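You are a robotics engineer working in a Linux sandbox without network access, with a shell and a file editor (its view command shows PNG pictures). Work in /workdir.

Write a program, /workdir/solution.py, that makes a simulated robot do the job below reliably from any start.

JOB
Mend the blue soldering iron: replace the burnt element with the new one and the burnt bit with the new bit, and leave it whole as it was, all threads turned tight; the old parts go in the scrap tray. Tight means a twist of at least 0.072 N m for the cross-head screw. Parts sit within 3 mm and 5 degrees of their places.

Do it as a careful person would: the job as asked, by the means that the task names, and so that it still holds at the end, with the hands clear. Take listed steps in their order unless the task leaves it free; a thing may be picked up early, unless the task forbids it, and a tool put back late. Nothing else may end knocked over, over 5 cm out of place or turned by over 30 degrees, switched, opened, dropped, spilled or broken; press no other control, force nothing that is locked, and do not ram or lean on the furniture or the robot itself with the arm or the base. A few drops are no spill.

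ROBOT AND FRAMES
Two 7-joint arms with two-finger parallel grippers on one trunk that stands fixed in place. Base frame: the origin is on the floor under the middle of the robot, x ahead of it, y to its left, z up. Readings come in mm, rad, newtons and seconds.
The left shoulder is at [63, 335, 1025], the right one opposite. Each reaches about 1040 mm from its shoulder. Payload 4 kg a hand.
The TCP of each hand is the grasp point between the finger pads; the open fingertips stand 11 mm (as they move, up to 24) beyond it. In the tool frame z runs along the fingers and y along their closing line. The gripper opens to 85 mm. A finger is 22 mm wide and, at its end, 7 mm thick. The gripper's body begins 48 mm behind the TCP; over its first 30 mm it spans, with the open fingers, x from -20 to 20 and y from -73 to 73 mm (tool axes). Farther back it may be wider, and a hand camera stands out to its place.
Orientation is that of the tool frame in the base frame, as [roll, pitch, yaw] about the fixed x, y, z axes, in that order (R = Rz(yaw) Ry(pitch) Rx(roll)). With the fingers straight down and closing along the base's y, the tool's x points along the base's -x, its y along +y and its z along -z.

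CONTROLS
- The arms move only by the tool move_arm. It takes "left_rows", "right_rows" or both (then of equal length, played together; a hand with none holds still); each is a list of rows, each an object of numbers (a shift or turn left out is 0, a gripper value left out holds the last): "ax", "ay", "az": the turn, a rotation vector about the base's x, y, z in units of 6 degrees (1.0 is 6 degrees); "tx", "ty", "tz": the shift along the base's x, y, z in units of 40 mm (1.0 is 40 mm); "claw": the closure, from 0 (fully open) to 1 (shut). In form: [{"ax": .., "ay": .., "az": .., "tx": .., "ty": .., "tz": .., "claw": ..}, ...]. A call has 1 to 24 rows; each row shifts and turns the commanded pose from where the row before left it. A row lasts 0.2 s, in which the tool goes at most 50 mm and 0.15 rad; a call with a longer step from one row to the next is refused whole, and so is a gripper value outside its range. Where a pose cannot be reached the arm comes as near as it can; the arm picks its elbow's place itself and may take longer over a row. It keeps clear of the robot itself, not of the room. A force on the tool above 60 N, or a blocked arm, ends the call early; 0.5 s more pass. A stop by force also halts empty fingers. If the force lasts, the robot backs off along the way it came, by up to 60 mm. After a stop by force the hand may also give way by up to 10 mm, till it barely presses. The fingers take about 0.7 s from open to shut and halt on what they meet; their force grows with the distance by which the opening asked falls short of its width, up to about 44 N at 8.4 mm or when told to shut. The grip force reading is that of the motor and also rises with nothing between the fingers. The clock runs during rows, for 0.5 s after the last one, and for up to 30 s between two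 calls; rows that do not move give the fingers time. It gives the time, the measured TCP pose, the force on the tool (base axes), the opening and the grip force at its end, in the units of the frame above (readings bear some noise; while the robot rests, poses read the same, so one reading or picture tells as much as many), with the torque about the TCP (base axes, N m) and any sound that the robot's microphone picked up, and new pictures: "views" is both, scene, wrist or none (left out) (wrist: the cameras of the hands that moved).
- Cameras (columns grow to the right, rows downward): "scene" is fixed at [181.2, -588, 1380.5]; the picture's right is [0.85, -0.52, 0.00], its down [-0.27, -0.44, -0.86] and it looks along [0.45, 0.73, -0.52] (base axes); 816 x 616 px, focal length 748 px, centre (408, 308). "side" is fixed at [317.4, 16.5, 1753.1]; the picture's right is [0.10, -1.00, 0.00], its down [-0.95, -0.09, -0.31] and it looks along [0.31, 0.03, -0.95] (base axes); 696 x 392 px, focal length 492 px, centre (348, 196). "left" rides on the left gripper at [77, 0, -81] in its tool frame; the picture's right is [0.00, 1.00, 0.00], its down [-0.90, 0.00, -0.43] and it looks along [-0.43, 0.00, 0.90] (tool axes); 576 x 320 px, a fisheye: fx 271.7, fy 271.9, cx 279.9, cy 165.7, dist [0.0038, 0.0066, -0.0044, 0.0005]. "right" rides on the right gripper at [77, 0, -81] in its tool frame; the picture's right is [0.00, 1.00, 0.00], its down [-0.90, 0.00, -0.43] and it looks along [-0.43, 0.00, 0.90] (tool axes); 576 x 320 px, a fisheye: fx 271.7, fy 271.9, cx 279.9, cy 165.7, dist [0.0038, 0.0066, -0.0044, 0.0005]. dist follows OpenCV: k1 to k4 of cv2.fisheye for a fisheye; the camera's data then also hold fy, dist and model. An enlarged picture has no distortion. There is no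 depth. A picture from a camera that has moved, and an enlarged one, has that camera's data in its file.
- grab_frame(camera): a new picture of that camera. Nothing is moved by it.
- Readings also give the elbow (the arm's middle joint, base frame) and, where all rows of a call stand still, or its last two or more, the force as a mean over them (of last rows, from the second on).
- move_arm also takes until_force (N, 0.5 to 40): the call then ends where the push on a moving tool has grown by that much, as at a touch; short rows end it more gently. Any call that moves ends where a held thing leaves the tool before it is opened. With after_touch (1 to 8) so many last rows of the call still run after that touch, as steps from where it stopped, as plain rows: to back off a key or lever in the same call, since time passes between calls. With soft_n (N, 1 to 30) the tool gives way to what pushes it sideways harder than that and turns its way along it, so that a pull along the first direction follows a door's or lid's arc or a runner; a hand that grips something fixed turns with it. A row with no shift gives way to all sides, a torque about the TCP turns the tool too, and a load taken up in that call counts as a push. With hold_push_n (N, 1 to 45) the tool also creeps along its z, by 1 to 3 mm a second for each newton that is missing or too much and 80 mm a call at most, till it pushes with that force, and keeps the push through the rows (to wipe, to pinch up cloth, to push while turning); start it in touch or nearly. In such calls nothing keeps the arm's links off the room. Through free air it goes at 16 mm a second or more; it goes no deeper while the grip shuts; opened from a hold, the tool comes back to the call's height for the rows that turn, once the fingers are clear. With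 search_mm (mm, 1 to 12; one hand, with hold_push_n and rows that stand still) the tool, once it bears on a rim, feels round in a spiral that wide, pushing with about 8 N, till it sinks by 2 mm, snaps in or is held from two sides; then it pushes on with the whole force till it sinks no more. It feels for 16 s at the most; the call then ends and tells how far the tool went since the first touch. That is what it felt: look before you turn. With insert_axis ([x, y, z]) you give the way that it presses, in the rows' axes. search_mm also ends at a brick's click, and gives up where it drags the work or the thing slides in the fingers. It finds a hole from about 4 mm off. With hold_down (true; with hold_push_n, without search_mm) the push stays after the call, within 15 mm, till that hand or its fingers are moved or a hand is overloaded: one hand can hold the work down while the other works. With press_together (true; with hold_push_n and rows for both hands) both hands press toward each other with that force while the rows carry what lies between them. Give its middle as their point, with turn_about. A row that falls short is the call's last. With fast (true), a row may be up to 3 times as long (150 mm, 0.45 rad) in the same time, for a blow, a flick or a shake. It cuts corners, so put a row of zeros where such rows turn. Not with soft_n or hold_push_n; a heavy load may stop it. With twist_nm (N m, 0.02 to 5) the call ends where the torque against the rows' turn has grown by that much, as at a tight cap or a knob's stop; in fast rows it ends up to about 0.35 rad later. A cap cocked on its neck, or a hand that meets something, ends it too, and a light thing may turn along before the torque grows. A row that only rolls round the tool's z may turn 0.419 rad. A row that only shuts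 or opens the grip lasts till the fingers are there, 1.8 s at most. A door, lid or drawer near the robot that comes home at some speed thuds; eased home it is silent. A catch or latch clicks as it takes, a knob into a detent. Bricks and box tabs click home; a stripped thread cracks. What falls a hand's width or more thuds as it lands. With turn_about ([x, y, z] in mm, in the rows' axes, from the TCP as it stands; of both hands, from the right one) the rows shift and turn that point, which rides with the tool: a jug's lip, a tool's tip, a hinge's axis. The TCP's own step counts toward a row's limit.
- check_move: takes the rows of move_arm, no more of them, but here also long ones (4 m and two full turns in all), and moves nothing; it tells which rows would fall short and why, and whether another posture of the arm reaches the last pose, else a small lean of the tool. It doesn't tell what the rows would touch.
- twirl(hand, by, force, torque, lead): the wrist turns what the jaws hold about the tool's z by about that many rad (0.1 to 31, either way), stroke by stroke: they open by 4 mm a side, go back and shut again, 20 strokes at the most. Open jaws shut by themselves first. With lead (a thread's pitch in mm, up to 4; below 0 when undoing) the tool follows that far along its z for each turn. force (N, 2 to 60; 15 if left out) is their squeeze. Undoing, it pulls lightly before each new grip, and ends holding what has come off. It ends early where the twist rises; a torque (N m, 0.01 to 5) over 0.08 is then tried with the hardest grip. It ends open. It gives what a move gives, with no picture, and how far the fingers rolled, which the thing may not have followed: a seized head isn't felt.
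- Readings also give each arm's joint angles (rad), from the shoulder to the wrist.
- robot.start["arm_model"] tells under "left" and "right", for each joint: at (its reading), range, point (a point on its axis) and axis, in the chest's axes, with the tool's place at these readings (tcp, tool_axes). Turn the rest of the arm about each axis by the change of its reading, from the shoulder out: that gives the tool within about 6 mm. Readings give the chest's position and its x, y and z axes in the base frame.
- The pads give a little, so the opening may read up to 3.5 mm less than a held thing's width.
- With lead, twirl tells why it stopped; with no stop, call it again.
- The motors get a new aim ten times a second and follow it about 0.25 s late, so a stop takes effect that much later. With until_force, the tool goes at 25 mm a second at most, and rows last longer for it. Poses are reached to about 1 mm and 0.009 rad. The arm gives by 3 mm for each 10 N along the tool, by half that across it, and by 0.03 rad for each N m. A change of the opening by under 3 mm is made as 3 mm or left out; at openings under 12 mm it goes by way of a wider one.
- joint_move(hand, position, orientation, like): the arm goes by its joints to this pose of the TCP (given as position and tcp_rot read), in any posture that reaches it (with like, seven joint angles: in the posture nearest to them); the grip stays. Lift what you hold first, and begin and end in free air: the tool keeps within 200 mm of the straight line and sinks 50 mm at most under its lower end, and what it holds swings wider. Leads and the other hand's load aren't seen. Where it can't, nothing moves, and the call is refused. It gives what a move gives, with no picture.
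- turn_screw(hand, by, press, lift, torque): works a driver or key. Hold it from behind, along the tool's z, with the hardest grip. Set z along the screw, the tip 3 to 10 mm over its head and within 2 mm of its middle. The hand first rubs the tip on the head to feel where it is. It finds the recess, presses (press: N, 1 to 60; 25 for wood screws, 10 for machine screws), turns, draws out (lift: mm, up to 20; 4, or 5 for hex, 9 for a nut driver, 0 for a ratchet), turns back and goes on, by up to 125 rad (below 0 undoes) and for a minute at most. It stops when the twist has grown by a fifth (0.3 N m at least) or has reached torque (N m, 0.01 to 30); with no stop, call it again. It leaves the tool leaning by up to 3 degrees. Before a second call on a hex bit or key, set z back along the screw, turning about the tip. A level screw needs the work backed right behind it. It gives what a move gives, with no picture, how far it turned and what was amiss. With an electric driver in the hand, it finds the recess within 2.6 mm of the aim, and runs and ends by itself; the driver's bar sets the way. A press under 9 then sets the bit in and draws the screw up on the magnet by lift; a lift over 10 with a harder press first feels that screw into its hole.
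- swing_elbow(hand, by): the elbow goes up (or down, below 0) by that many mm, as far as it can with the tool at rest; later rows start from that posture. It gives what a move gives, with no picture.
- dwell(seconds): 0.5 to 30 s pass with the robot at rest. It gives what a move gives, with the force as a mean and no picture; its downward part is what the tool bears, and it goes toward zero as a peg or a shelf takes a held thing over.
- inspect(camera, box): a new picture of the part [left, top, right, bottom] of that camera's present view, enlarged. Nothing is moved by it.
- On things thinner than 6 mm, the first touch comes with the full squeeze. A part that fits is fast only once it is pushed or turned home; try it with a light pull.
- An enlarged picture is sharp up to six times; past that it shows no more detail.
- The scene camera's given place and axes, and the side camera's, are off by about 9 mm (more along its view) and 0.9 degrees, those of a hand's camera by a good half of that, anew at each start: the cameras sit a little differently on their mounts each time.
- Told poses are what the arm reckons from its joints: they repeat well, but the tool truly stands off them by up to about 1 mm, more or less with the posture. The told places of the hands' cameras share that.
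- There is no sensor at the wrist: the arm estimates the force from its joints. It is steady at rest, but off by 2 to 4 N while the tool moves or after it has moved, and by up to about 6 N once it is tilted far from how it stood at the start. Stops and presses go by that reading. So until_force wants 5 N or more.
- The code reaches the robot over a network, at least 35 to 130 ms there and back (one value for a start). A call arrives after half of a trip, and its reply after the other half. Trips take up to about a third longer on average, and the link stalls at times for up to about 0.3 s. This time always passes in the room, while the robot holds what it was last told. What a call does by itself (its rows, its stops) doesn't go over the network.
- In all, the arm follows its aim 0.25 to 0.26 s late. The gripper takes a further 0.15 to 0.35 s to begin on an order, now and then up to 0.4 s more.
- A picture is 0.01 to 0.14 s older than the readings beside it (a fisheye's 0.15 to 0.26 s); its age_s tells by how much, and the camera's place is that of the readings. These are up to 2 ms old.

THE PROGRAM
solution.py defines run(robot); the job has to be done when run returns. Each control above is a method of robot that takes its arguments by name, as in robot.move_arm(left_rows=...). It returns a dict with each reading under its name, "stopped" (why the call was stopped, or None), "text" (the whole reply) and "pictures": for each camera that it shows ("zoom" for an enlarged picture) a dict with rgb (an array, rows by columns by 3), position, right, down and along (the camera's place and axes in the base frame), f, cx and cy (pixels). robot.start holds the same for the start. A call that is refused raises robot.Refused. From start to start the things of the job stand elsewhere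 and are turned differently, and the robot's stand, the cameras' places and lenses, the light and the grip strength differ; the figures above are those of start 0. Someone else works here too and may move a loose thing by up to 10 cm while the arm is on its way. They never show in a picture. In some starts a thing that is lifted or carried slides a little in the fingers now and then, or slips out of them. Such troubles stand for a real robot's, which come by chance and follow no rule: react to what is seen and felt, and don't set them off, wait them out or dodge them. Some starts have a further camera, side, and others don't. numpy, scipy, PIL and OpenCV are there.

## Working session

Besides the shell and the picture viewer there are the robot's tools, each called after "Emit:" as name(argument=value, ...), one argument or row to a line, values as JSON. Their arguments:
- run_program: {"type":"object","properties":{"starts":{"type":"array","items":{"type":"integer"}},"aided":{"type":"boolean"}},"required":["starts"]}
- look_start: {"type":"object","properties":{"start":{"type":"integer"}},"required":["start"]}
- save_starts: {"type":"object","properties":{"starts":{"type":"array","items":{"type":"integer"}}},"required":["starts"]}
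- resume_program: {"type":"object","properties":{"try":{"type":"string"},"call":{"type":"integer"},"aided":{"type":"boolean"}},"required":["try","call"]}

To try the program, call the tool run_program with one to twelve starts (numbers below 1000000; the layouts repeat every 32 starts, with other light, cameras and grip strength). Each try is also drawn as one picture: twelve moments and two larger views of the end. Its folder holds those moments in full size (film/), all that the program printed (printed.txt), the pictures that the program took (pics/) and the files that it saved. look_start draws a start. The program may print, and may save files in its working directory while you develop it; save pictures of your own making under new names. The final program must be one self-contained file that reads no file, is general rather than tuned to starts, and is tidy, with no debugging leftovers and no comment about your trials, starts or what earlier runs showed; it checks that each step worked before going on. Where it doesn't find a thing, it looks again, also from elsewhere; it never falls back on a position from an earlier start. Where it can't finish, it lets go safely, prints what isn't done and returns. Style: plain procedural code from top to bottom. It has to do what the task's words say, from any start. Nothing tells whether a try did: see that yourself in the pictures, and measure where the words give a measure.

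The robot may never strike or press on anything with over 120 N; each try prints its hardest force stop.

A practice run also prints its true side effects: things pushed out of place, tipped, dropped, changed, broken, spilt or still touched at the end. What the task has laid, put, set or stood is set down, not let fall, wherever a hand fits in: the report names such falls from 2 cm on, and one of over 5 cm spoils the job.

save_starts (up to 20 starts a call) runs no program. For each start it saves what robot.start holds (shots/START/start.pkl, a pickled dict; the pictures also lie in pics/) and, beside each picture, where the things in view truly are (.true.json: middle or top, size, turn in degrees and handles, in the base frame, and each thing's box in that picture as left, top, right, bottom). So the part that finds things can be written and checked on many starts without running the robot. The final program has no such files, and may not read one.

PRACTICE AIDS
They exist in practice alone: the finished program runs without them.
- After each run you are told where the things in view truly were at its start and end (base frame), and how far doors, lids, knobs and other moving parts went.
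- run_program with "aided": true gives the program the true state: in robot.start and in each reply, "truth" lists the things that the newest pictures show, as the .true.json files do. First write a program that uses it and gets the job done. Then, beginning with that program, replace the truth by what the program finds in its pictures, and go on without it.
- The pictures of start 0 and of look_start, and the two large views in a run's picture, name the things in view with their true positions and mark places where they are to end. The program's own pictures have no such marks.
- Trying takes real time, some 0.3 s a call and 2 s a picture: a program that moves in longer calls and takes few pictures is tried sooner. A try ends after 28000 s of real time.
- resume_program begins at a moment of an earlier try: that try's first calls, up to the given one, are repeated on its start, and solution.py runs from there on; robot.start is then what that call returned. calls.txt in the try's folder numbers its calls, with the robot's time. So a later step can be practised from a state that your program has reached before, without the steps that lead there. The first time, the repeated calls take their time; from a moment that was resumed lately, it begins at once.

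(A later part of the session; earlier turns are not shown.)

```bash
cd /workdir && cat src/p1.py
```

```text
"""Mend the soldering iron: change its element and its bit.

Lengths are in mm. A pose is a pair (position, rotation matrix). The frame of a
round part has its origin at the part's foot and its z along the part's axis.
"""
import contextlib
import functools
import itertools
import time

import cv2
import numpy as np
from scipy.ndimage import maximum_filter1d
from scipy.optimize import least_squares
from scipy.spatial.transform import Rotation

X, Y, UP = np.eye(3)
HANDS = ("left", "right")
SIDE = {"left": 1, "right": -1}
BENCH_EDGE = 400        # x of the front edge

# Besides these, state holds the robot, its last reading, its arms' models, the cameras' mounts and the bench's height.
state = {"vain hunts": 0, "dice": np.random.default_rng(0)}
things = {}     # name -> pose in the base frame, as last seen or set down
hosts = {}      # name -> the thing that it sits on or in
held = {}       # hand -> (name, pose in the tool frame)
homes = {}      # name -> the pose that it was first taken from
stations = []   # views of the bench as it was at first
vain_grips = []     # places where the fingers shut on nothing


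class Failed(Exception):
    """A step did not work."""


class NoWay(Failed):
    """An arm cannot get to a place."""


class Dropped(Failed):
    """A thing has left the fingers; the arguments are its name and the place."""


def kind_of(name):
    return name.split()[-1]


def other_hand(hand):
    return HANDS[hand == "left"]


# ---------------------------------------------------------------- geometry

def unit(v):
    return v / np.linalg.norm(v, axis=-1, keepdims=True)


def turn(vector):
    return Rotation.from_rotvec(vector).as_matrix()


def turn_between(a, b):
    return Rotation.from_matrix(b @ np.swapaxes(a, -1, -2)).as_rotvec()


def about(axis, degrees):
    return turn(axis * np.radians(degrees))


def heading(degrees):
    return about(UP, degrees) @ X


def bearing(v):
    return np.degrees(np.arctan2(v[1], v[0]))


def join(a, b):
    return a[0] + a[1] @ b[0], a[1] @ b[1]


def invert(a):
    return -a[1].T @ a[0], a[1].T


def place(frame, points):
    return np.asarray(points, float) @ frame[1].T + frame[0]


def shifted(frame, shift):
    return frame[0] + shift, frame[1]


def backed(tool, distance):
    return shifted(tool, -distance * tool[1][:, 2])


def spun(frame, degrees):
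    return frame[0], frame[1] @ about(UP, degrees)


def close(a, b, distance, degrees):
    return np.linalg.norm(a[0] - b[0]) < distance and np.linalg.norm(turn_between(a[1], b[1])) < np.radians(degrees)


def stands(frame):
    return frame[1][2, 2] > 0.7


def lies(frame):
    return abs(frame[1][2, 2]) < 0.7


def tool_axes(side, tilt):
    """The tool leans by tilt from straight down, its wrist toward the bearing side, its camera on top."""
    return about(UP, side) @ about(Y, tilt + 180)


# ---------------------------------------------------------------- readings and plain moves

def call(name, **args):
    reply = getattr(state["robot"], name)(**args)
    if "left_position" in reply:
        state["now"] = reply
    return reply


def reading(hand, name):
    return np.array(state["now"][hand + "_" + name], float)


def pose(hand):
    return reading(hand, "position"), Rotation.from_euler("xyz", reading(hand, "tcp_rot")).as_matrix()


def width(hand):
    return float(reading(hand, "gripper_width"))


def fingertip(opening):
    """How far the fingertips stand beyond the TCP."""
    return np.sqrt(57.5 ** 2 - (opening / 2 - 5.7) ** 2) - 33


def row(shift=(0, 0, 0), spin=(0, 0, 0)):
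    values = np.r_[np.asarray(shift) / 40, np.degrees(spin) / 6]
    return dict(zip(("tx", "ty", "tz", "ax", "ay", "az"), values.tolist()))


def check_grip(hand, stopped=None):
    if hand in held and "left the tool" in (stopped or ""):
        set_fingers(hand, 0)
    if hand in held and width(hand) < 3:
        name, grasp = held.pop(hand)
        raise Dropped(name, join(pose(hand), grasp)[0])


def play(hand, rows, **how):
    """Run rows; tell why they were stopped, if they were."""
    for first in range(0, len(rows), 24):
        stopped = call("move_arm", **{hand + "_rows": rows[first:first + 24]}, **how)["stopped"]
        check_grip(hand, stopped)
        if stopped:
            return stopped
    return None


def shift_by(hand, shift, step=30, **how):
    count = int(np.linalg.norm(shift) / step) + 1
    return play(hand, [row(np.asarray(shift) / count)] * count, **how)


def move_to(hand, goal, step=30, **how):
    start = pose(hand)
    shift, spin = goal[0] - start[0], turn_between(start[1], goal[1])
    count = int(max(np.linalg.norm(shift) / step, np.linalg.norm(spin) / 0.14)) + 1
    return play(hand, [row(shift / count, spin / count)] * count, **how)


def settle(hand, point, goal, within=0.5, tries=4):
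    """Nudge the tool until a point of the tool frame is at the goal."""
    for _ in range(tries):
        miss = goal - place(pose(hand), point)
        if np.linalg.norm(miss) < within:
            break
        shift_by(hand, 0.85 * miss)


def set_fingers(hand, opening):
    call("move_arm", **{hand + "_rows": [{"claw": float(np.clip(1 - opening / 85, 0, 1))}]})


# ---------------------------------------------------------------- the arm's model

def chain(hand, angles):
    """Tool poses, joint points and joint axes for many sets of joint angles."""
    model = state["arms"][hand]
    axes = np.tile(np.array(state["now"]["chest axes"]).T, (len(angles), 1, 1))
    origin = np.tile(state["now"]["chest position"], (len(angles), 1))
    points, hinges = [], []
    for k in range(7):
        point, hinge = np.array(model["point"][k]), unit(np.array(model["axis"][k]))
        points.append(axes @ point + origin)
        hinges.append(axes @ hinge)
        axes = axes @ turn(np.outer(angles[:, k] - model["at"][k], hinge))
        origin = points[-1] - axes @ point
    return (axes @ model["tcp"] + origin, axes @ np.array(model["tool_axes"]).T,
            np.stack(points, 1), np.stack(hinges, 1))


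def solve_joints(hand, angles, position, axes, rounds):
    """Damped inverse kinematics; gives the angles, the miss in mm and the nearness to a singular posture."""
    low, high = np.array(state["arms"][hand]["range"]).T
    for _ in range(rounds):
        at, facing, points, hinges = chain(hand, angles)
        miss = np.hstack([(position - at) / 300, turn_between(facing, axes)])
        rates = np.concatenate([np.cross(hinges, at[:, None] - points) / 300, hinges], 2)
        gram = np.swapaxes(rates, 1, 2) @ rates
        step = (rates @ np.linalg.solve(gram + 1e-3 * np.eye(6), miss[..., None]))[..., 0]
        step /= np.maximum(1, np.abs(step).max(1, keepdims=True) / 0.5)
        angles = np.clip(angles + step, low + 0.06, high - 0.06)
    return angles, 300 * np.linalg.norm(miss, axis=1), np.sqrt(np.abs(np.linalg.eigvalsh(gram)[:, 0]))


def arm_balls(hand, angles, opening):
    """Balls that cover the hand, the gap between its fingers and the forearm: their middles and radii."""
    at, facing, points, _ = chain(hand, angles)
    tip, half = fingertip(opening), opening / 2
    balls = [(77, 0, -100, 25), (50, 0, -125, 25), (0, 0, -70, 25)]
    balls += [(0, 0, z, 40) for z in (-120, -155, -195, -235, -275)] + [(0, 0, -310, 58)]
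    for s in (-1, 1):
        balls += [(-43, 9 * s, -92, 12), (-43, 9 * s, -110, 12), (56, 27 * s, -154, 22)]
        balls += [(x, s * (half + y), tip - z, 0) for x in (-11, 11) for y, z in ((0, 2), (7, 2), (10, 18), (16, 38))]
        balls += [(x, s * half * share, tip - 2, 0) for x in (-11, 11) for share in (0.2, 0.5, 0.75)]
        balls += [(0, s * (half + 12), tip - 55, 17), (0, s * (half / 3 + 40), -63, 21)]
    balls = np.array(balls)
    middles = at[:, None] + balls[:, :3] @ np.swapaxes(facing, 1, 2)
    forearm = [points[:, 5] + (points[:, 3] - points[:, 5]) * f for f in (0.2, 0.4, 0.6, 0.8, 1)]
    return np.concatenate([middles, np.stack(forearm, 1)], 1), np.r_[balls[:, 3], [55] * 5]


def gaps(middles, radii, skip=(), bench=True):
    """The room that each ball has from the bench and from the known things on it."""
    room = middles[..., 2] - (state["bench"] if bench else 0)
    for name, frame in things.items():
        if name in skip:
            continue
        for a, b, radius, top in BULK[kind_of(name)]:
            a, b = place(frame, [a, b])
            run = (b - a)[:2]
            off = middles[..., :2] - a[:2]
            off = off - np.clip(off @ run / (run @ run + 1e-9), 0, 1)[..., None] * run
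            out, over = np.linalg.norm(off, axis=-1) - radius, middles[..., 2] - max(a[2], b[2]) - top
            room = np.minimum(room, np.hypot(np.maximum(out, 0), np.maximum(over, 0))
                              + np.minimum(np.maximum(out, over), 0))
    return room - radii


def load_balls(hand, angles):
    """Balls that cover what the hand holds, even if it has swung a little between the fingers."""
    if hand not in held:
        return np.empty((len(angles), 0, 3)), np.empty(0)
    name, grasp = held[hand]
    at, facing, _, _ = chain(hand, angles)
    balls = np.array([(*end, radius) for a, b, radius, _ in BULK[kind_of(name)] for end in np.linspace(a, b, 5)])
    middles = place(grasp, balls[:, :3])
    return at[:, None] + middles @ np.swapaxes(facing, 1, 2), balls[:, 3] + 0.1 * np.linalg.norm(middles, axis=1)


def clearance(hand, angles, opening, skip=(), loaded=False):
    """The least room of the arm, and if loaded of what it holds, in each posture."""
    middles, radii = arm_balls(hand, angles, opening)
    room = (gaps(middles, radii, skip) - np.minimum(radii, 30) / 3).min(1)
    middles, radii = middles[:, radii > 20], radii[radii > 20]
    if loaded and hand in held:
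        load = load_balls(hand, angles)
        room = np.minimum(room, gaps(*load, skip).min(1))
        middles, radii = np.concatenate([middles, load[0]], 1), np.r_[radii, load[1]]
    other = other_hand(hand)
    posture = reading(other, "joint angles")[None]
    for theirs, their_radii in (arm_balls(other, posture, width(other)), load_balls(other, posture)):
        apart = np.linalg.norm(middles[:, :, None] - theirs[0], axis=-1) - radii[:, None] - their_radii
        room = np.minimum(room, apart.min((1, 2), initial=1e3) - 10)
    return room


def over_trunk(hand, angles):
    """How far the elbow or the wrist comes over the trunk, where the arm refuses to go."""
    return np.maximum(415 - np.linalg.norm(chain(hand, angles)[2][:, 3:, :2] - (-300, 0), axis=2).min(1), 0)


def rate_routes(hand, routes, opening, skip=(), near=None):
    """For each route, a list of tool poses: its cost and the best posture to begin it in.

    Postures like the present one, or like near, are preferred; the more so for carrying a load between them.
    """
    weight = 0.8 if hand in held or near is not None else 0.3
    here = reading(hand, "joint angles") if near is None else near
    seeds = [here] + [[here[0] / 2, 0.6, 0, 1.5, roll, pitch, spin]
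                      for roll, pitch in ((0, 1), (0, -0.6), (1.5, 1), (-1.5, 1)) for spin in (-2, 0, 2)]
    positions = np.repeat([[p for p, _ in route] for route in routes], len(seeds), 0)
    axes = np.repeat([[a for _, a in route] for route in routes], len(seeds), 0)
    low, high = np.array(state["arms"][hand]["range"]).T
    first = angles = solve_joints(hand, np.tile(seeds, (len(routes), 1)), positions[:, 0], axes[:, 0], 20)[0]
    worst = np.zeros(len(angles))
    for k in range(positions.shape[1]):
        angles, miss, ease = solve_joints(hand, angles, positions[:, k], axes[:, k], 5)
        margin = np.minimum(angles - low, high - angles).min(1)
        room = clearance(hand, angles, opening, skip)
        worst = np.maximum(worst, 10 * np.maximum(miss - 0.5, 0) + 20 * np.maximum(0.3 - margin, 0)
                           + 60 * np.maximum(0.12 - ease, 0) + 10 * np.maximum(0.5 - room, 0)
                           + 0.15 * np.maximum(12 - room, 0) + np.maximum(np.abs(angles[:, 2]) - 0.8, 0)
                           + 0.12 * over_trunk(hand, angles))
    cost = (worst + weight * np.abs(first - here).max(1)).reshape(len(routes), -1)
    return cost.min(1), first.reshape(len(routes), -1, 7)[np.arange(len(routes)), cost.argmin(1)]


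def ways_between(hand, ends, attempt):
    """Ways from one posture to another, as lists of postures: the direct one, raised ones, then random ones."""
    if attempt < 2:
        yield ends
    dice, line = np.random.default_rng(attempt), chain(hand, ends)[0]
    over_ends = line[:, 2].max() - state["bench"] + 20
    raised = [(height, 0) for height in sorted((100, 160, 220, 290, over_ends))] + [(290, 80), (360, 60), (360, 160)]
    detours = [(count, height, back, straight, 0) for height, back in raised[2 * max(attempt - 1, 0):]
               for count, straight in ((2, 0), (4, 0), (5, 1))]
    detours += [(4 + k % 2, *dice.uniform((150, -60, 0), (400, 180, 1)), 0.25) for k in range(80)]
    for count, height, back, straight, scatter in detours:
        knots = (np.linspace(*ends, count)
                 + scatter * dice.normal(size=(count, 7)) * np.r_[0.3, [1] * (count - 2), 0.3][:, None])
        at, facing, points, _ = chain(hand, knots)
        at += straight * (np.linspace(*line, count) - at)
        at += back * unit((points[:, 1] - at) * (1, 1, 0))
        at[:, 2] = np.maximum(at[:, 2], state["bench"] + height)
        yield np.vstack([ends[0], solve_joints(hand, knots, at, facing, 10)[0], ends[1]])


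def stray(points):
    """How far a way leads out of the bench's middle, or high over it; loads are carried low and clear of the edges."""
    low = np.min([points[0], points[-1], (BENCH_EDGE + 90, -380, 0)], 0)
    high = np.max([points[0], points[-1], (750, 380, state["bench"] + 220)], 0)
    return np.linalg.norm((points - np.clip(points, low, high)) * (1, 1, 0.2), axis=1).max()


def plan_way(hand, goal, attempt):
    """Postures up to the goal on the first way that has enough room; near its ends less will do."""
    ends = np.array([reading(hand, "joint angles"), goal])
    end_rooms = clearance(hand, ends, width(hand), loaded=True) - 2
    best = -np.inf, -np.inf, None
    for way in ways_between(hand, ends, attempt):
        postures = np.vstack([np.linspace(a, b, 25) for a, b in zip(way, way[1:])])
        points, rooms = chain(hand, postures)[0], clearance(hand, postures, width(hand), loaded=True)
        wanted = (end_rooms + 0.2 * np.linalg.norm(points[:, None] - points[[0, -1]], axis=2)).min(1)
        merit = min((rooms - np.minimum(wanted, 25)).min(), 0) - (hand in held) * max(stray(points) - 15, 0) / 30
        merit -= max(over_trunk(hand, postures).max() - over_trunk(hand, ends).max() - 10, 0) / 20
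        best = max(best, (merit, rooms.min(), way), key=lambda each: each[0])
        if merit == 0:
            break
    _, room, way = best
    if room < min(*end_rooms, 3):
        return []
    stride = (0.7 if hand in held else 1) / (1 + attempt % 2)       # only short steps keep to the planned way
    return [angles for a, b in zip(way, way[1:])
            for angles in np.linspace(a, b, int(np.ceil(np.abs(b - a).max() / stride - 0.005)) + 1)[1:]]


def joint_step(hand, angles):
    """Go by the joints to a posture nearby; tell whether the arm got there."""
    at, facing, _, _ = chain(hand, angles[None])
    try:
        stopped = call("joint_move", hand=hand, position=at[0].tolist(), like=angles.tolist(),
                       orientation=Rotation.from_matrix(facing[0]).as_euler("xyz").tolist())["stopped"]
    except state["robot"].Refused:
        return False
    check_grip(hand, stopped)
    return not stopped


def travel(hand, goal):
    """Go to a posture, on another way if need be; tell whether the arm got there."""
    for attempt in range(5):
        if np.abs(reading(hand, "joint angles") - goal).max() < 0.005:
            return True
        way = plan_way(hand, goal, attempt)
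        if way and all(joint_step(hand, angles) for angles in way):
            return True
    return False


def begin_route(hand, routes, opening, skip=(), extra=0, near=None, limit=12):
    """Choose the best of the routes, go to its first pose and give its number."""
    costs, postures = rate_routes(hand, routes, opening, skip, near)
    for best in np.argsort(costs + extra)[:3]:
        if costs[best] < limit and travel(hand, postures[best]):
            return best
    raise NoWay("the %s hand finds no way to get there" % hand)


def park(hand):
    if np.linalg.norm(pose(hand)[0] - (380, 430 * SIDE[hand], state["bench"] + 380)) < 20:
        return
    begin_route(hand, [[(np.array([380, 430 * SIDE[hand], state["bench"] + 380]), tool_axes(side, 10))]
                       for side in (120, 180, 240)], width(hand))
```

```bash
cd /workdir && cat src/p2.py src/p3.py src/p4.py src/p5.py
```

```text
# ---------------------------------------------------------------- the things' shapes

def rectangle(length, breadth, z, corner=0):
    x, y = length / 2, breadth / 2
    return ([((corner - x, s * y, z), (x - corner, s * y, z)) for s in (-1, 1)]
            + [((s * x, corner - y, z), (s * x, y - corner, z)) for s in (-1, 1)])


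def ring(z, radius, bearings):
    return [(*(22 * heading(b))[:2], z, radius) for b in bearings]


# Colours as log(red / green), log(green / blue) and how far they may be off.
COLOURS = {"yellow": (0.21, 1.04, 0.5), "red": (0.7, 0.24, 0.33), "wood": (0.25, 0.45, 0.2),
           "orange": (0.42, 0.35, 0.2), "blue": (-0.3, -0.55, 0.48)}
# profile: the round wall as (z, radius); rims: circles as (x, y, z, radius); details: rims for a close fit;
# edges: lines; spot: a point near its middle; size: how far it reaches from there; grain: the size of its telling
# features; rests: ways to rest on the bench as (tilt, height of the spot, colour of the spot).
SHAPES = {
    "screw": {"profile": [(0, 2.5), (9.5, 2.5), (9.5, 4.5), (19, 4.5)],
              "rims": [(0, 0, 19, 3.7), (0, 0, 9.5, 4.5), (0, 0, 0, 2.2)],
              "spot": (0, 0, 14), "size": 15, "grain": 1, "rests": [(90, 4.5, None)]},
    "head": {"rims": [(0, 0, 18.8, 2.8), (0, 0, 9.5, 4.5)]},
    "bit": {"profile": [(0, 4), (46.5, 4), (62, 0.8)], "rims": [(0, 0, 0, 4)],
            "spot": (0, 0, 50), "size": 45, "grain": 2.5,
            "rests": [(0, 50, None), (90, 4, None), (79, 8, None), (98, 3, None)]},
    "element": {"profile": [(0, 6), (11, 6), (11, 30), (12.5, 30), (12.5, 9.15), (99, 9.15)],
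                "rims": [(0, 0, 0, 5.7), (0, 0, 12.5, 30), (0, 0, 99, 9.15)],
                "details": [(0, 0, 11, 30), (0, 0, 12.5, 9.15), (0, 0, 99, 4.4)] + ring(12.5, 2.9, range(0, 360, 60)),
                "spot": (0, 0, 50), "size": 55, "grain": 4.5,
                "rests": [(0, 50, None), (103.5, 20, None), (24, 48, None), (85, 34, None)]},
    "driver": {"profile": [(1, 7), (4, 12.5), (7, 15.3), (11, 16.3), (50, 16.3), (62, 15.3), (79, 12.4), (85, 12),
                           (94.5, 13.1), (97.5, 12.7), (100.5, 11.5), (103.1, 8), (104, 3), (188.5, 3), (188.5, 2.8),
                           (200.5, 2.8), (204, 0.9)],
               "rims": [(0, 0, 16, 16.3), (0, 0, 79, 12.4), (0, 0, 101, 11), (0, 0, 188.5, 3), (0, 0, 204, 0.9)],
               "spot": (0, 0, 92), "size": 112, "grain": 5, "rests": [(91.8, 13, "orange")]},
    "iron": {"profile": [(-14, 30), (-2, 30)], "rims": [(0, 0, -2, 30), (0, 0, -14, 30)],
             "spot": (0, 0, 0), "size": 40, "grain": 5, "rests": [(0, 142, None)]},
    "tray": {"edges": rectangle(160, 120, 25, 10),
             "spot": (0, 0, 4), "size": 100, "grain": 6, "rests": [(0, 4, "yellow")]},
    "rack": {"edges": rectangle(160, 50, 22), "rims": [(x, 0, 22, 2.7) for x in (-60, -30, 0)] + [(52, 0, 22, 7.1)],
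             "spot": (15, 0, 22), "size": 90, "grain": 5, "rests": [(0, 22, "red")]},
    "spares": {"edges": rectangle(140, 50, 22), "rims": [(-30, 0, 22, 7.3), (45, 0, 22, 5)],
               "spot": (0, 0, 22), "size": 75, "grain": 5, "rests": [(0, 22, "wood")]},
    "holes": {"rims": ring(0, 2.9, range(0, 360, 60))},
    "leaflet": {},
    "pivot": {},
    "pad": {"edges": [((0, y, -15), (0, y, 15)) for y in (-2.5, 2.5)]
            + [((0, -2, z), (0, 2, z)) for z in (-17, 17)] * 2},
}
SMALL = ("screw", "bit")
THICKNESS = {"screw": 9, "bit": 8, "element": 18, "driver": 27}
# Room that a thing takes up: walls from a to b in its frame, their half width and their height above the line.
BULK = {
    "screw": [((0, 0, 3), (0, 0, 15), 4.5, 4)],
    "bit": [((0, 0, 4), (0, 0, 58), 4, 4)],
    "element": [((0, 0, 9), (0, 0, 90), 11, 9)]
    + [((0, 0, 11), 21 * heading(b) + 11 * UP, 9, 1) for b in range(0, 360, 45)],
    "driver": [((0, 0, 17), (0, 0, 87), 17, 17), ((0, 0, 100), (0, 0, 201), 3, 3)],
    "iron": [((0, 0, 0), (0, 0, 0), 30, 0), ((32, -8, 0), (32, 8, 0), 11, -78), ((0, -20, 0), (0, -36, 0), 8, -78)]
    + [((x, -32, 0), (x, 32, 0), 27, -136) for x in (-10, 15, 40)],
    "leaflet": [((x, -300, 0), (x, 140, 0), 25, top) for x, top in ((25, 25), (37, 60), (57, 140), (100, 267))],
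    "tray": [(a, b, 3, 28) for a, b in rectangle(154, 114, 0)],
    "rack": [((-55, 0, 0), (55, 0, 0), 24, 22)] + [(a, b, 7, 22) for a, b in rectangle(144, 34, 0)],
    "spares": [((-45, 0, 0), (45, 0, 0), 24, 22)] + [(a, b, 7, 22) for a, b in rectangle(124, 34, 0)],
}
# Flat tops that a loose part may come to rest on: middle and half size in the thing's frame, height over the bench.
TOPS = {"iron": ((15, 0), (50, 55), 6), "tray": ((0, 0), (77, 57), 4), "rack": ((0, 0), (80, 25), 22),
        "spares": ((0, 0), (70, 25), 22)}


# ---------------------------------------------------------------- pictures

MOUNT = np.array([77.0, 0, -81]), about(Y, -25.42) @ about(UP, 90)


def snap(hand, box):
    """An enlarged picture from a hand's camera, taken at rest."""
    time.sleep(0.3)
    picture = call("inspect", camera=hand, box=[int(v) for v in box])["pictures"]["zoom"]
    return {"hand": hand, "tool": pose(hand), "posture": reading(hand, "joint angles"), "opening": width(hand),
            "box": box, "rgb": picture["rgb"], "f": picture["f"],
            "centre": np.array([picture["cx"], picture["cy"]]) - 0.5}


def look(hand, point, reach):
    """A picture of all that lies within reach of a point."""
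    seen = place(invert(join(pose(hand), state["mounts"][hand])), point)
    aside = np.hypot(*seen[:2]) + 1e-6
    middle = 272 * np.arctan2(aside, seen[2]) * seen[:2] / aside + (280, 166)
    half = np.clip(272 * reach / np.linalg.norm(seen), 27, 159)
    middle = np.clip(middle, (half + 90, half), (470 - half, 320 - half))
    return snap(hand, np.r_[middle - half, middle + half])


def camera(view):
    return join(view["tool"], state["mounts"][view["hand"]])


def project(view, points):
    seen = place(invert(camera(view)), points)
    return seen[..., :2] / np.maximum(seen[..., 2:], 1) * view["f"] + view["centre"]


def on_level(view, pixels, height):
    """Where the rays through pixels come down to a height."""
    eye, facing = camera(view)
    ways = np.concatenate([(pixels - view["centre"]) / view["f"], np.ones_like(pixels[..., :1])], -1) @ facing.T
    return eye + ways * (height - eye[2]) / np.minimum(ways[..., 2:], -0.01)


# ---------------------------------------------------------------- fitting shapes to pictures

@functools.lru_cache(None)
def sample_shape(kind, spacing):
    """Points and tangents on a shape's edges; heights, radii and slopes on its round wall."""
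    shape = SHAPES[kind]
    points, tangents, wall = [np.empty((0, 3))], [np.empty((0, 3))], [np.empty((0, 3))]
    for x, y, z, radius in shape.get("rims", []) + (shape.get("details", []) if spacing < 4 else []):
        angles = np.linspace(0, 2 * np.pi, int(6 * radius / spacing + 12 / max(spacing, 2)), endpoint=False)
        out = np.c_[np.cos(angles), np.sin(angles), 0 * angles]
        points.append(out * radius + (x, y, z))
        tangents.append(np.cross(UP, out))
    for a, b in np.array(shape.get("edges", ()), float):
        points.append(np.linspace(a, b, 2 * int(np.linalg.norm(b - a) / spacing) + 3)[1::2])
        tangents.append(unit(b - a) + 0 * points[-1])
    profile = np.array(shape.get("profile", ()), float)
    for a, b in zip(profile, profile[1:]):
        if b[0] - a[0] > 2.5:
            steps = np.linspace(a, b, 2 * int((b[0] - a[0] + 4) / spacing) + 3)[1::2]
            wall.append(np.c_[steps, np.full(len(steps), (b[1] - a[1]) / (b[0] - a[0]))])
    return np.vstack(points), np.vstack(tangents), np.vstack(wall).T


def outline(view, kind, positions, axes, spacing):
    """For many poses of a shape: the points of its edges and silhouette, their pixels and the lines' normals there."""
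    points, tangents, (z, radius, slope) = sample_shape(kind, spacing)
    eye = ((camera(view)[0] - positions)[:, None] @ axes)[:, 0]
    cosine = (radius - slope * (z - eye[:, 2:])) / np.hypot(eye[:, :1], eye[:, 1:2])
    points, tangents = [np.tile(points, (len(eye), 1, 1))], [np.tile(tangents, (len(eye), 1, 1))]
    for sign in (-1, 1):
        angle = np.arctan2(eye[:, 1:2], eye[:, :1]) + sign * np.arccos(np.clip(cosine, -1, 1))
        out = np.stack([np.cos(angle), np.sin(angle), 0 * angle], -1)
        points.append(out * radius[:, None] + z[:, None] * UP)
        tangents.append((out * slope[:, None] + UP) * (np.abs(cosine) < 0.9)[..., None])
    points = np.concatenate(points, 1) @ np.swapaxes(axes, 1, 2) + positions[:, None]
    pixels = project(view, points)
    along = project(view, points + np.concatenate(tangents, 1) @ np.swapaxes(axes, 1, 2)) - pixels
    return points, pixels, along[..., ::-1] * (1, -1) / (np.linalg.norm(along, axis=-1, keepdims=True) + 1e-6)


def behind_fingers(view, points):
    start = place(invert(view["tool"]), points)
    way = state["mounts"][view["hand"]][0] - start
    tip, half = fingertip(view["opening"]), view["opening"] / 2
    hidden = np.zeros(points.shape[:-1], bool)
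    for low, high in (((-11.6, half + 1, tip - 39), (11.6, half + 9, tip - 1)),
                      ((-11.6, half + 8, tip - 39), (11.6, half + 17, tip - 7)),
                      ((-21, half + 1, -90), (21, 76, tip - 39)),
                      ((-38, 0, -120), (38, 45, -55))):
        for mirror in ((1, 1, 1), (1, -1, 1)):
            cuts = (np.array([low, high])[:, None] * mirror - start.reshape(-1, 3)) / (way.reshape(-1, 3) + 1e-9)
            hidden |= (np.maximum(cuts.min(0).max(1), 0) < np.minimum(cuts.max(0).min(1), 1)).reshape(hidden.shape)
    return hidden


def behind_part(view, points, kind, frame):
    if kind in ("rack", "spares"):
        return (np.abs(place(invert(frame), points)) < (68, 24, 21.5)).all(1)
    if "profile" not in SHAPES[kind]:
        return np.zeros(len(points), bool)
    z, radius = np.array(SHAPES[kind]["profile"], float).T
    start = place(invert(frame), points)
    way = place(invert(frame), camera(view)[0]) - start
    nearest = np.maximum(-(start * way)[:, :2].sum(1) / (way * way)[:, :2].sum(1), 0.003)
    shares = np.c_[(z - start[:, 2:]) / way[:, 2:], nearest]
    limit = np.c_[np.tile(radius, (len(points), 1)), np.interp(start[:, 2] + nearest * way[:, 2], z, radius, 0, 0)]
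    out = np.linalg.norm(start[:, None, :2] + shares[..., None] * way[:, None, :2], axis=-1)
    return ((out < limit - 0.3) & (shares > 0.002) & (shares < 1)).any(1)


def sample(image, pixels):
    flat = np.resize(np.clip(pixels, -9, 9999).astype(np.float32), (pixels.size // 2000 + 1, 1000, 2))
    values = cv2.remap(image, flat, None, cv2.INTER_LINEAR).reshape(-1, image.shape[2])
    return values[:pixels.size // 2].reshape(pixels.shape[:-1] + image.shape[2:])


def doubled(normals):
    return np.stack([normals[..., 0] ** 2 - normals[..., 1] ** 2, 2 * normals[..., 0] * normals[..., 1]], -1)


def blurred(view, blur):
    return cv2.GaussianBlur(view["rgb"].astype(np.float32), (0, 0), float(np.clip(blur, 1, 15)))


def edge_map(view, blur):
    """The direction of the picture's edges as a doubled angle, at a blur of so many pixels."""
    blur = 1.4 ** round(np.log(np.clip(blur, 1, 15)) / np.log(1.4))
    if blur not in view:
        gy, gx = np.gradient(np.sqrt(blurred(view, blur) + 10) * blur, axis=(0, 1))
        view[blur] = (np.dstack([(gx * gx - gy * gy).sum(2), 2 * (gx * gy).sum(2)])
                      / ((gx * gx + gy * gy).sum(2, keepdims=True) + 0.5))
    return view[blur]


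def carried(parts, frame):
    """The parts, moved as one body till the first has that pose."""
    return [(parts[0][0], frame)] + [(kind, join(frame, join(invert(parts[0][1]), own))) for kind, own in parts[1:]]


def fit(views, parts, spread, move):
    """Better a move of the parts, so that their outline lies on the edges in the views; gives what refine gives."""
    origin = parts[0][1]
    others = [(kind_of(name), frame) for name, frame in things.items()]
    others += [(kind_of(name), join(pose(hand), grasp)) for hand, (name, grasp) in held.items()
               if kind_of(name) not in dict(parts)]
    others = [(kind, frame) for kind, frame in others
              if all(kind != k or np.linalg.norm(frame[0] - f[0]) > 25 for k, f in parts)]
    for reach in np.geomspace(1.5, 0.35, 6):
        frame = join(origin, (move[:3], turn(move[3:])))
        moved = carried(parts, frame)
        rates, offsets, weights, scales, shares = [], [], [], [], []
        for view in views:
            lines = [outline(view, kind, f[0][None], f[1][None], 1.5) for kind, f in moved]
            points, pixels, normals = (np.vstack([line[k][0] for line in lines]) for k in range(3))
            shown = normals.any(1) & (pixels > 5).all(1) & (pixels < np.array(view["rgb"].shape[1::-1]) - 6).all(1)
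            if parts[0][0] != "pad":
                shown &= ~behind_fingers(view, points)
            for kind, f in moved + others:
                shown &= ~behind_part(view, points, kind, f)
            points, pixels, normals = points[shown], pixels[shown], normals[shown]
            if len(points) < 8:
                continue
            eye, facing = camera(view)
            zoom = view["f"] / ((points - eye) @ facing[:, 2])
            push = np.c_[normals, -((pixels - view["centre"]) * normals).sum(1) / view["f"]] @ facing.T
            offset, weight = nearest_edges(view, pixels, normals, max(2, reach * zoom.mean()))
            rates.append(np.c_[push @ origin[1], np.cross(points - frame[0], push) @ origin[1]])
            offsets.append(offset / zoom)
            weights.append(weight)
            scales.append(np.maximum(0.2, 0.8 / zoom))
            # Lines that overlap count once.
            shares.append(1 / (np.linalg.norm(pixels[:, None] - pixels, axis=2) < 0.8 * zoom).sum(1))
        if not rates:
            return origin, 0
        rates, offsets, weights, scales, shares = map(np.concatenate, (rates, offsets, weights, scales, shares))
        step = np.zeros(6)
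        for scale in np.geomspace(reach, reach / 4, 5):
            trust = weights / (1 + ((offsets - rates @ step) / np.maximum(scale, scales)) ** 2) ** 2 / (4 * scales) ** 2
            step = np.linalg.solve(rates.T @ (rates * trust[:, None]) + np.diag(spread ** -2),
                                   rates.T @ (trust * offsets) - move / spread ** 2)
        move = move + step
    agree = (shares * weights) @ (np.abs(offsets - rates @ step) < 1.5 * scales)
    return join(origin, (move[:3], turn(move[3:]))), agree / max(shares.sum() + 10, 0.25 * len(shown))


def nearest_edges(view, pixels, normals, reach):
    """How far the best edge lies from each pixel along its normal, and how clear it is."""
    image, edges = blurred(view, 1), edge_map(view, 1)
    steps = np.arange(-reach - 1, reach + 1.01, 0.5)
    across = pixels[:, None] + normals[:, None] * steps[:, None]
    cut = sum(sample(image, across + k * normals[:, None, ::-1] * (1, -1)) for k in (-1.5, 0, 1.5)) / 3
    slope = np.linalg.norm(cut[:, 2:] - cut[:, :-2], axis=2) / np.sqrt(cut[:, 1:-1].mean(2) + 10)
    peak = (slope[:, 1:-1] >= slope[:, 2:]) & (slope[:, 1:-1] > slope[:, :-2])
    merit = np.sqrt(slope[:, 1:-1]) * peak * np.exp(-(steps[2:-2] / reach) ** 2)
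    best, each = merit.argmax(1) + 1, np.arange(len(pixels))
    a, b, c = (slope[each, best + k] for k in (-1, 0, 1))
    offset = steps[best + 1] + np.clip(0.25 * (a - c) / np.minimum(a - 2 * b + c, -1e-6), -0.25, 0.25)
    straight = (unit(sample(edges, across[each, best + 1]) + 1e-9) * doubled(normals)).sum(1) > 0.7
    return offset, np.clip(b / 0.8, 0, 1) * peak.any(1) * straight


def rate_poses(views, parts, positions, axes, slack, spacing):
    """How well edges run along the parts' outlines, to within slack, for many poses of the first part."""
    score = np.zeros(len(positions))
    for view in views:
        seen = np.flatnonzero((np.abs(project(view, positions) - 288) < 288 + 1e9 * (len(positions) < 999)).all(1))
        for some in np.array_split(seen, len(seen) // 3000 + 1) if len(seen) else ():
            edges = edge_map(view, 0.6 * slack * view["f"]
                             / np.linalg.norm(positions[seen[::50]] - camera(view)[0], axis=1).mean())
            for kind, (offset, turned) in carried(parts, (np.zeros(3), np.eye(3))):
                _, pixels, normals = outline(view, kind, positions[some] + axes[some] @ offset,
                                             axes[some] @ turned, spacing)
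                score[some] += (sample(edges, pixels) * doubled(normals)).sum((1, 2))
    return score


def refine(views, parts, spread):
    """Move parts as one body, by about spread (mm and degrees, in the first part's axes), onto the edges in the views.

    Gives the first part's pose and the share of the visible outline that lies on edges.
    """
    origin, dice = parts[0][1], np.random.default_rng(0)
    spread = np.maximum(spread, 1e-3) * np.repeat([1, np.pi / 180], 3)
    moves, stride = np.zeros((1, 6)), 1.0
    for slack in np.geomspace(max(spread[:3].max() / 2, 0.6), 0.5, 3):
        moves = np.vstack([moves, moves[dice.integers(len(moves), size=500)] + dice.normal(size=(500, 6)) * stride])
        shifts, turns = np.split(moves * spread, 2, 1)
        score = rate_poses(views, parts, place(origin, shifts), origin[1] @ turn(turns), slack, max(3, 2 * slack))
        moves = moves[np.argsort(0.01 * score.max() * (moves ** 2).sum(1) - score)[:15]]
        stride *= 0.4
    return fit(views, parts, spread, moves[0] * spread)


def rate_colour(views, points, colour, blur):
    """Above 0 where the views mostly show that colour."""
    score = np.zeros(len(points))
    for view in views:
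        rgb = sample(blurred(view, blur * view["f"] / np.linalg.norm(points - camera(view)[0], axis=1).mean()),
                     project(view, points))
        off = np.linalg.norm(-np.diff(np.log(rgb + 5)) - COLOURS[colour][:2], axis=1) / COLOURS[colour][2]
        score += np.maximum(1 - off ** 2, -0.3) * (rgb.min(1) > 0) * ~behind_fingers(view, points)
    return score


def changes(before, view):
    """Where a view shows something that an earlier one from the same pose did not, the known things aside."""
    pixels = np.dstack(np.meshgrid(*map(np.arange, view["rgb"].shape[1::-1])))
    earlier = project(before, on_level(view, pixels, state["bench"]))
    now, then = np.log(blurred(view, 1) + 10), np.log(sample(blurred(before, 1), earlier) + 10)
    then += np.median(now - then, (0, 1))
    then += cv2.GaussianBlur(np.clip(now - then, -0.15, 0.15), (0, 0), 10)      # shade and glare
    slack = np.ones((5, 5))
    new = np.maximum(now - cv2.dilate(then, slack), cv2.erode(then, slack) - now).max(2) > 0.1
    unmoved = [name for name in TOPS.keys() & things.keys() if close(things[name], state["first places"][name], 6, 4)]
    levels = np.array([on_level(view, pixels[2::4, 2::4], state["bench"] + rise)
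                       for rise in np.linspace(2, 16, 24) ** 2])
    off_iron = levels - things["iron"][0]
    known = gaps(levels, 0, unmoved + group("iron") + ["leaflet"], bench=False) < 2
    known |= (np.linalg.norm(off_iron[..., :2], axis=-1) < 34) & (off_iron[..., 2] > -20)
    known = known.any(0) | behind_fingers(view, levels[0]) | (levels[0, ..., 0] < BENCH_EDGE)
    known = cv2.resize(cv2.dilate(known.astype(np.uint8), np.ones((3, 3))), new.shape[::-1])
    return (new & (known == 0) & (earlier > 5).all(2)
            & (earlier < np.array(new.shape[::-1]) - 6).all(2)).astype(np.uint8)


def rate_change(clue, points):
    """1 for the points that lie where a view, the clue, shows something new, else 0."""
    if not clue:
        return np.ones(points.shape[:-1])
    return sample(np.float32(cv2.dilate(clue["changes"], np.ones((7, 7))))[..., None], project(clue, points))[..., 0]


@functools.lru_cache(None)
def screw_surface():
    """Points on a screw, about its middle; their normals; and whether they are on the thread."""
    profile = np.array([(0, 0), (0, 2.4), (9.5, 2.4), (9.5, 4.5), (18, 4.5), (19, 3.5), (19, 2.8), (16, 0)])
    out = np.array([heading(degrees) for degrees in range(0, 360, 5)])
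    rings = [(z, radius, *unit(b - a)) for a, b in zip(profile, profile[1:])
             for z, radius in np.linspace(a, b, int(3 * np.linalg.norm(b - a)) + 2)]
    z, radius, rise, spread = np.repeat(rings, len(out), 0).T[..., None]
    out = np.tile(out, (len(rings), 1))
    return out * radius + (z - 9.5) * UP, out * rise - spread * UP, ((z < 9.5) & (rise > 0)).ravel()


def screw_image(axes, way):
    """How grey a screw looks from a direction, cast on the level of its middle at a pixel to the mm; and its mask."""
    points, normals, thread = screw_surface()
    points, halfway = points @ axes.T, unit(way + UP) @ axes
    facing = normals @ halfway
    facing[thread] = np.hypot(np.maximum(facing[thread], 0), 0.9 * halfway[2])
    grey = np.clip((facing - 0.6) / 0.3, -0.25, 1) * np.where(thread, 0.72, 1)
    order = np.argsort(points @ way)
    columns, rows = np.clip(2 * (points - np.outer(points[:, 2], way / way[2]))[order, :2] + 41, 0, 81).astype(int).T
    image = np.zeros((82, 82, 2), np.float32)
    image[rows, columns] = np.c_[grey[order], np.ones_like(grey)]
    image, cover = cv2.split(cv2.resize(cv2.GaussianBlur(image, (0, 0), 1.2), (41, 41), interpolation=cv2.INTER_AREA))
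    return image, cv2.dilate((cover > 0.3).astype(np.uint8), cv2.getStructuringElement(cv2.MORPH_ELLIPSE, (9, 9)))


def match_screw(views, grid, free):
    """The likeliest pose of a loose screw on the free places of a grid, and its quality.

    Its edges are too faint to go by: only the faces that mirror the ceiling are grey, the others mirror the bench.
    """
    inner, found = np.s_[20:-20, 20:-20], []
    for tilt, height, yaws in ((0, 9.5, [0]), (180, 9.5, [0]), (90, 4.5, range(0, 360, 6))):
        middles = grid + height * UP
        greys = [np.sqrt(sample(blurred(view, 1), project(view, middles))) @ np.float32((-0.6, 0, 1)) for view in views]
        for axes in (about(UP, yaw) @ about(Y, tilt) for yaw in yaws):
            score = 0
            for view, grey in zip(views, greys):
                image, mask = screw_image(axes, unit(camera(view)[0] - grid.mean((0, 1))))
                match = cv2.matchTemplate(grey, image, cv2.TM_CCOEFF_NORMED, mask=mask)
                score += np.where(np.abs(match) < 0.99, match, 0) * (free & (grey != 0))[inner]
            found.append((score.max() / len(views) - 0.15, middles[inner].reshape(-1, 3)[score.argmax()], axes))
    quality, middle, axes = max(found, key=lambda each: each[0])
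    axes = axes if abs(axes[2, 2]) < 0.7 else about(Y, 180)     # upright, it is gripped low whichever end is up
    return (middle - 9.5 * axes[:, 2], axes), quality


def refine_loose(views, parts, spread):
    """Refine the pose of a thing that rests on the bench, turning it about its middle.

    A lying bit's flanks mirror the bench, so its edges at a coarser blur count for its quality too.
    """
    kind, frame = parts[0]
    body = [("pivot", join(frame, (np.array(SHAPES[kind]["spot"]), np.eye(3)))), *parts]
    pivot, quality = refine(views, body, spread)
    frame = carried(body, pivot)[1][1]
    if kind == "bit":
        coarse = rate_poses(views, parts, frame[0][None], frame[1][None], 2, 2.5)[0] / len(views) / 65
        quality = max(quality, (quality + coarse) / 2)
    return frame, quality


def search(views, parts, middle, reach, clue=None):
    """Find parts, the first of which rests on the bench within reach (x, y) of middle; gives what refine gives.

    Other known things of the same shape are passed over. With a clue, the part has to lie where that shows a change.
    """
    kind, shape = parts[0][0], SHAPES[parts[0][0]]
    spot, grain, found = np.array(shape["spot"], float), shape["grain"], [(None, 0)]
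    reach = np.add(reach, 20 * (kind == "screw"))
    grid = np.dstack(np.meshgrid(*[np.arange(m - r, m + r, grain) for m, r in zip(middle, reach)], [state["bench"]]))
    for name in TOPS.keys() & things.keys() if kind in THICKNESS else ():
        offset, half, top = TOPS[name]
        on_top = (np.abs(place(invert(things[name]), grid)[..., :2] - offset) < half).all(2)
        grid[on_top, 2] += top * (kind != "element" or top < 10)
    free = (grid[..., 0] > BENCH_EDGE) & (rate_change(clue, grid + 5 * UP) > 0)
    for name, frame in things.items():
        if kind_of(name) == kind and frame is not parts[0][1]:
            free &= np.linalg.norm((grid - place(frame, spot))[..., :2], axis=2) > min(0.6 * shape["size"], 50)
    if kind == "screw":
        return match_screw(views, grid, free)
    for tilt, height, colour in shape["rests"]:
        if kind == "element" and max(quality for _, quality in found) > 0.65:
            break
        anchors = grid[free] + height * UP
        if colour:
            score = rate_colour(views, anchors, colour, grain / 3)
            anchors = anchors[np.argsort(-score)[:min(3000, (score > 0).sum())]]
        notch = 100 * grain / shape["size"]
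        yaws = np.arange(0, 360, notch / (np.sin(np.radians(tilt)) or 1)) if colour or tilt else (0, 60)
        axes = np.tile([about(UP, yaw) @ about(Y, tilt) for yaw in yaws], (len(anchors), 1, 1))
        positions = np.repeat(anchors, len(yaws), 0) - axes @ spot
        if clue:
            cover = sum(rate_change(clue, positions + z * axes[:, :, 2]) for z in np.linspace(2, 1.1 * spot[2], 10))
            positions, axes = (each[cover >= max(cover.max(initial=0) - 1, 5)] for each in (positions, axes))
        keep = np.argsort(-rate_poses(views, parts, positions, axes, grain, 4 * grain))[:2000]
        positions, axes = positions[keep], axes[keep]
        score = rate_poses(views, parts, positions, axes, 0.8 * grain, grain)
        for _ in range(min(6, len(score))):
            guess = positions[score.argmax()], axes[score.argmax()]
            apart = np.linalg.norm(positions - guess[0], axis=1) + 30 * np.linalg.norm(axes - guess[1], axis=(1, 2))
            score[apart < 5 * grain] = -1e9
            near = sorted(views, key=lambda view: np.abs(project(view, place(guess, spot)) - (288, 230)).max())[:3]
            spread = ((2, grain / 1.5, 5, notch / 2, 4, 0) if tilt
                      else (grain / 1.5, grain / 1.5, 2, 0, 0, 15 if "profile" in shape else 3))
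            found.append(refine_loose(near, carried(parts, guess), spread))
            if "edges" in shape:        # it looks much the same from both ends
                found.append(refine(near, carried(parts, spun(found[-1][0], 180)), (1, 1, 1, 0, 0, 1)))
    return max(found, key=lambda each: each[1])


# ---------------------------------------------------------------- calibrating the hands' cameras

def bench_matches(views):
    """Spots of the bench's grain that two views share, as (view, pixels, view, pixels)."""
    sift, found, pairs = cv2.SIFT_create(3000, contrastThreshold=0.005), [], []
    grid = np.dstack(np.meshgrid(np.arange(380, 880.0), np.arange(-650, 650.0), [state["bench"]]))
    for view in views:
        pixels = project(view, grid).astype(np.float32)
        flat = cv2.remap(cv2.cvtColor(view["rgb"], cv2.COLOR_RGB2GRAY), pixels, None, cv2.INTER_LINEAR)
        inside = (pixels > 5).all(2) & (pixels < (570, 350)).all(2)
        keys, marks = sift.detectAndCompute(flat, inside.astype(np.uint8))
        spots = np.array([key.pt for key in keys]).reshape(-1, 2)
        if len(spots) > 15:
            found.append((view, spots, marks, project(view, np.c_[spots, 0 * spots[:, 0]] + grid[0, 0])))
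    for a, b in itertools.combinations(found, 2):
        near = (np.linalg.norm(a[1][:, None] - b[1], axis=2) < 60).astype(np.uint8)
        same = [(m[0].queryIdx, m[0].trainIdx) for m in cv2.BFMatcher().knnMatch(a[2], b[2], 2, mask=near)
                if len(m) == 2 and m[0].distance < 0.7 * m[1].distance]
        if len(same) > 15:
            i, j = np.array(same).T
            good = cv2.findHomography(a[1][i], b[1][j], cv2.RANSAC, 1.0)[1].ravel() > 0
            if good.sum() > 15:
                pairs.append((a[0], a[3][i[good]], b[0], b[3][j[good]]))
    return pairs


def find_pads(view):
    """Where the middle of the finger pads is seen, in the camera's axes, and where it is, in the tool's."""
    middle = np.array([11, 0, fingertip(view["opening"]) - 20.5])
    frame = join(view["tool"], (middle, np.eye(3)))
    parts = [("pad", shifted(frame, frame[1][:, 1] * s * (view["opening"] / 2 + 4.1))) for s in (-1, 1)]
    found, quality = refine([view], parts, (1.5, 1, 3, 0, 0, 0))
    return place(invert(camera(view)), frame[0] + found[0] - parts[0][1][0]), middle, quality


def calibrate(hand, views, pad_views):
    """Find how the camera sits on the hand, from the bench's grain and the finger pads; gives the bench's height."""
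    pairs, pads = bench_matches(views), []
    if len(pairs) < 3:
        raise Failed("the %s camera could not be calibrated" % hand)

    def misfit(x):
        mount = state["mounts"][hand] = MOUNT[0] + x[:3], about(x[3:6], 1) @ MOUNT[1]
        grain = [(on_level(a, p, x[6]) - on_level(b, q, x[6])).ravel() * (200 / (200 + len(p))) for a, p, b, q in pairs]
        fingers = [np.tile(place(mount, seen) - middle, 100) for seen, middle, quality in pads if quality > 0.35]
        return np.concatenate(grain + fingers + [x[:3] / 3])

    x = np.r_[np.zeros(6), state["bench"]]
    for _ in range(3):
        x = least_squares(misfit, x, loss="soft_l1", f_scale=0.5).x
        misfit(x)
        pads[:] = [find_pads(view) for view in pad_views]
    return x[6]
```

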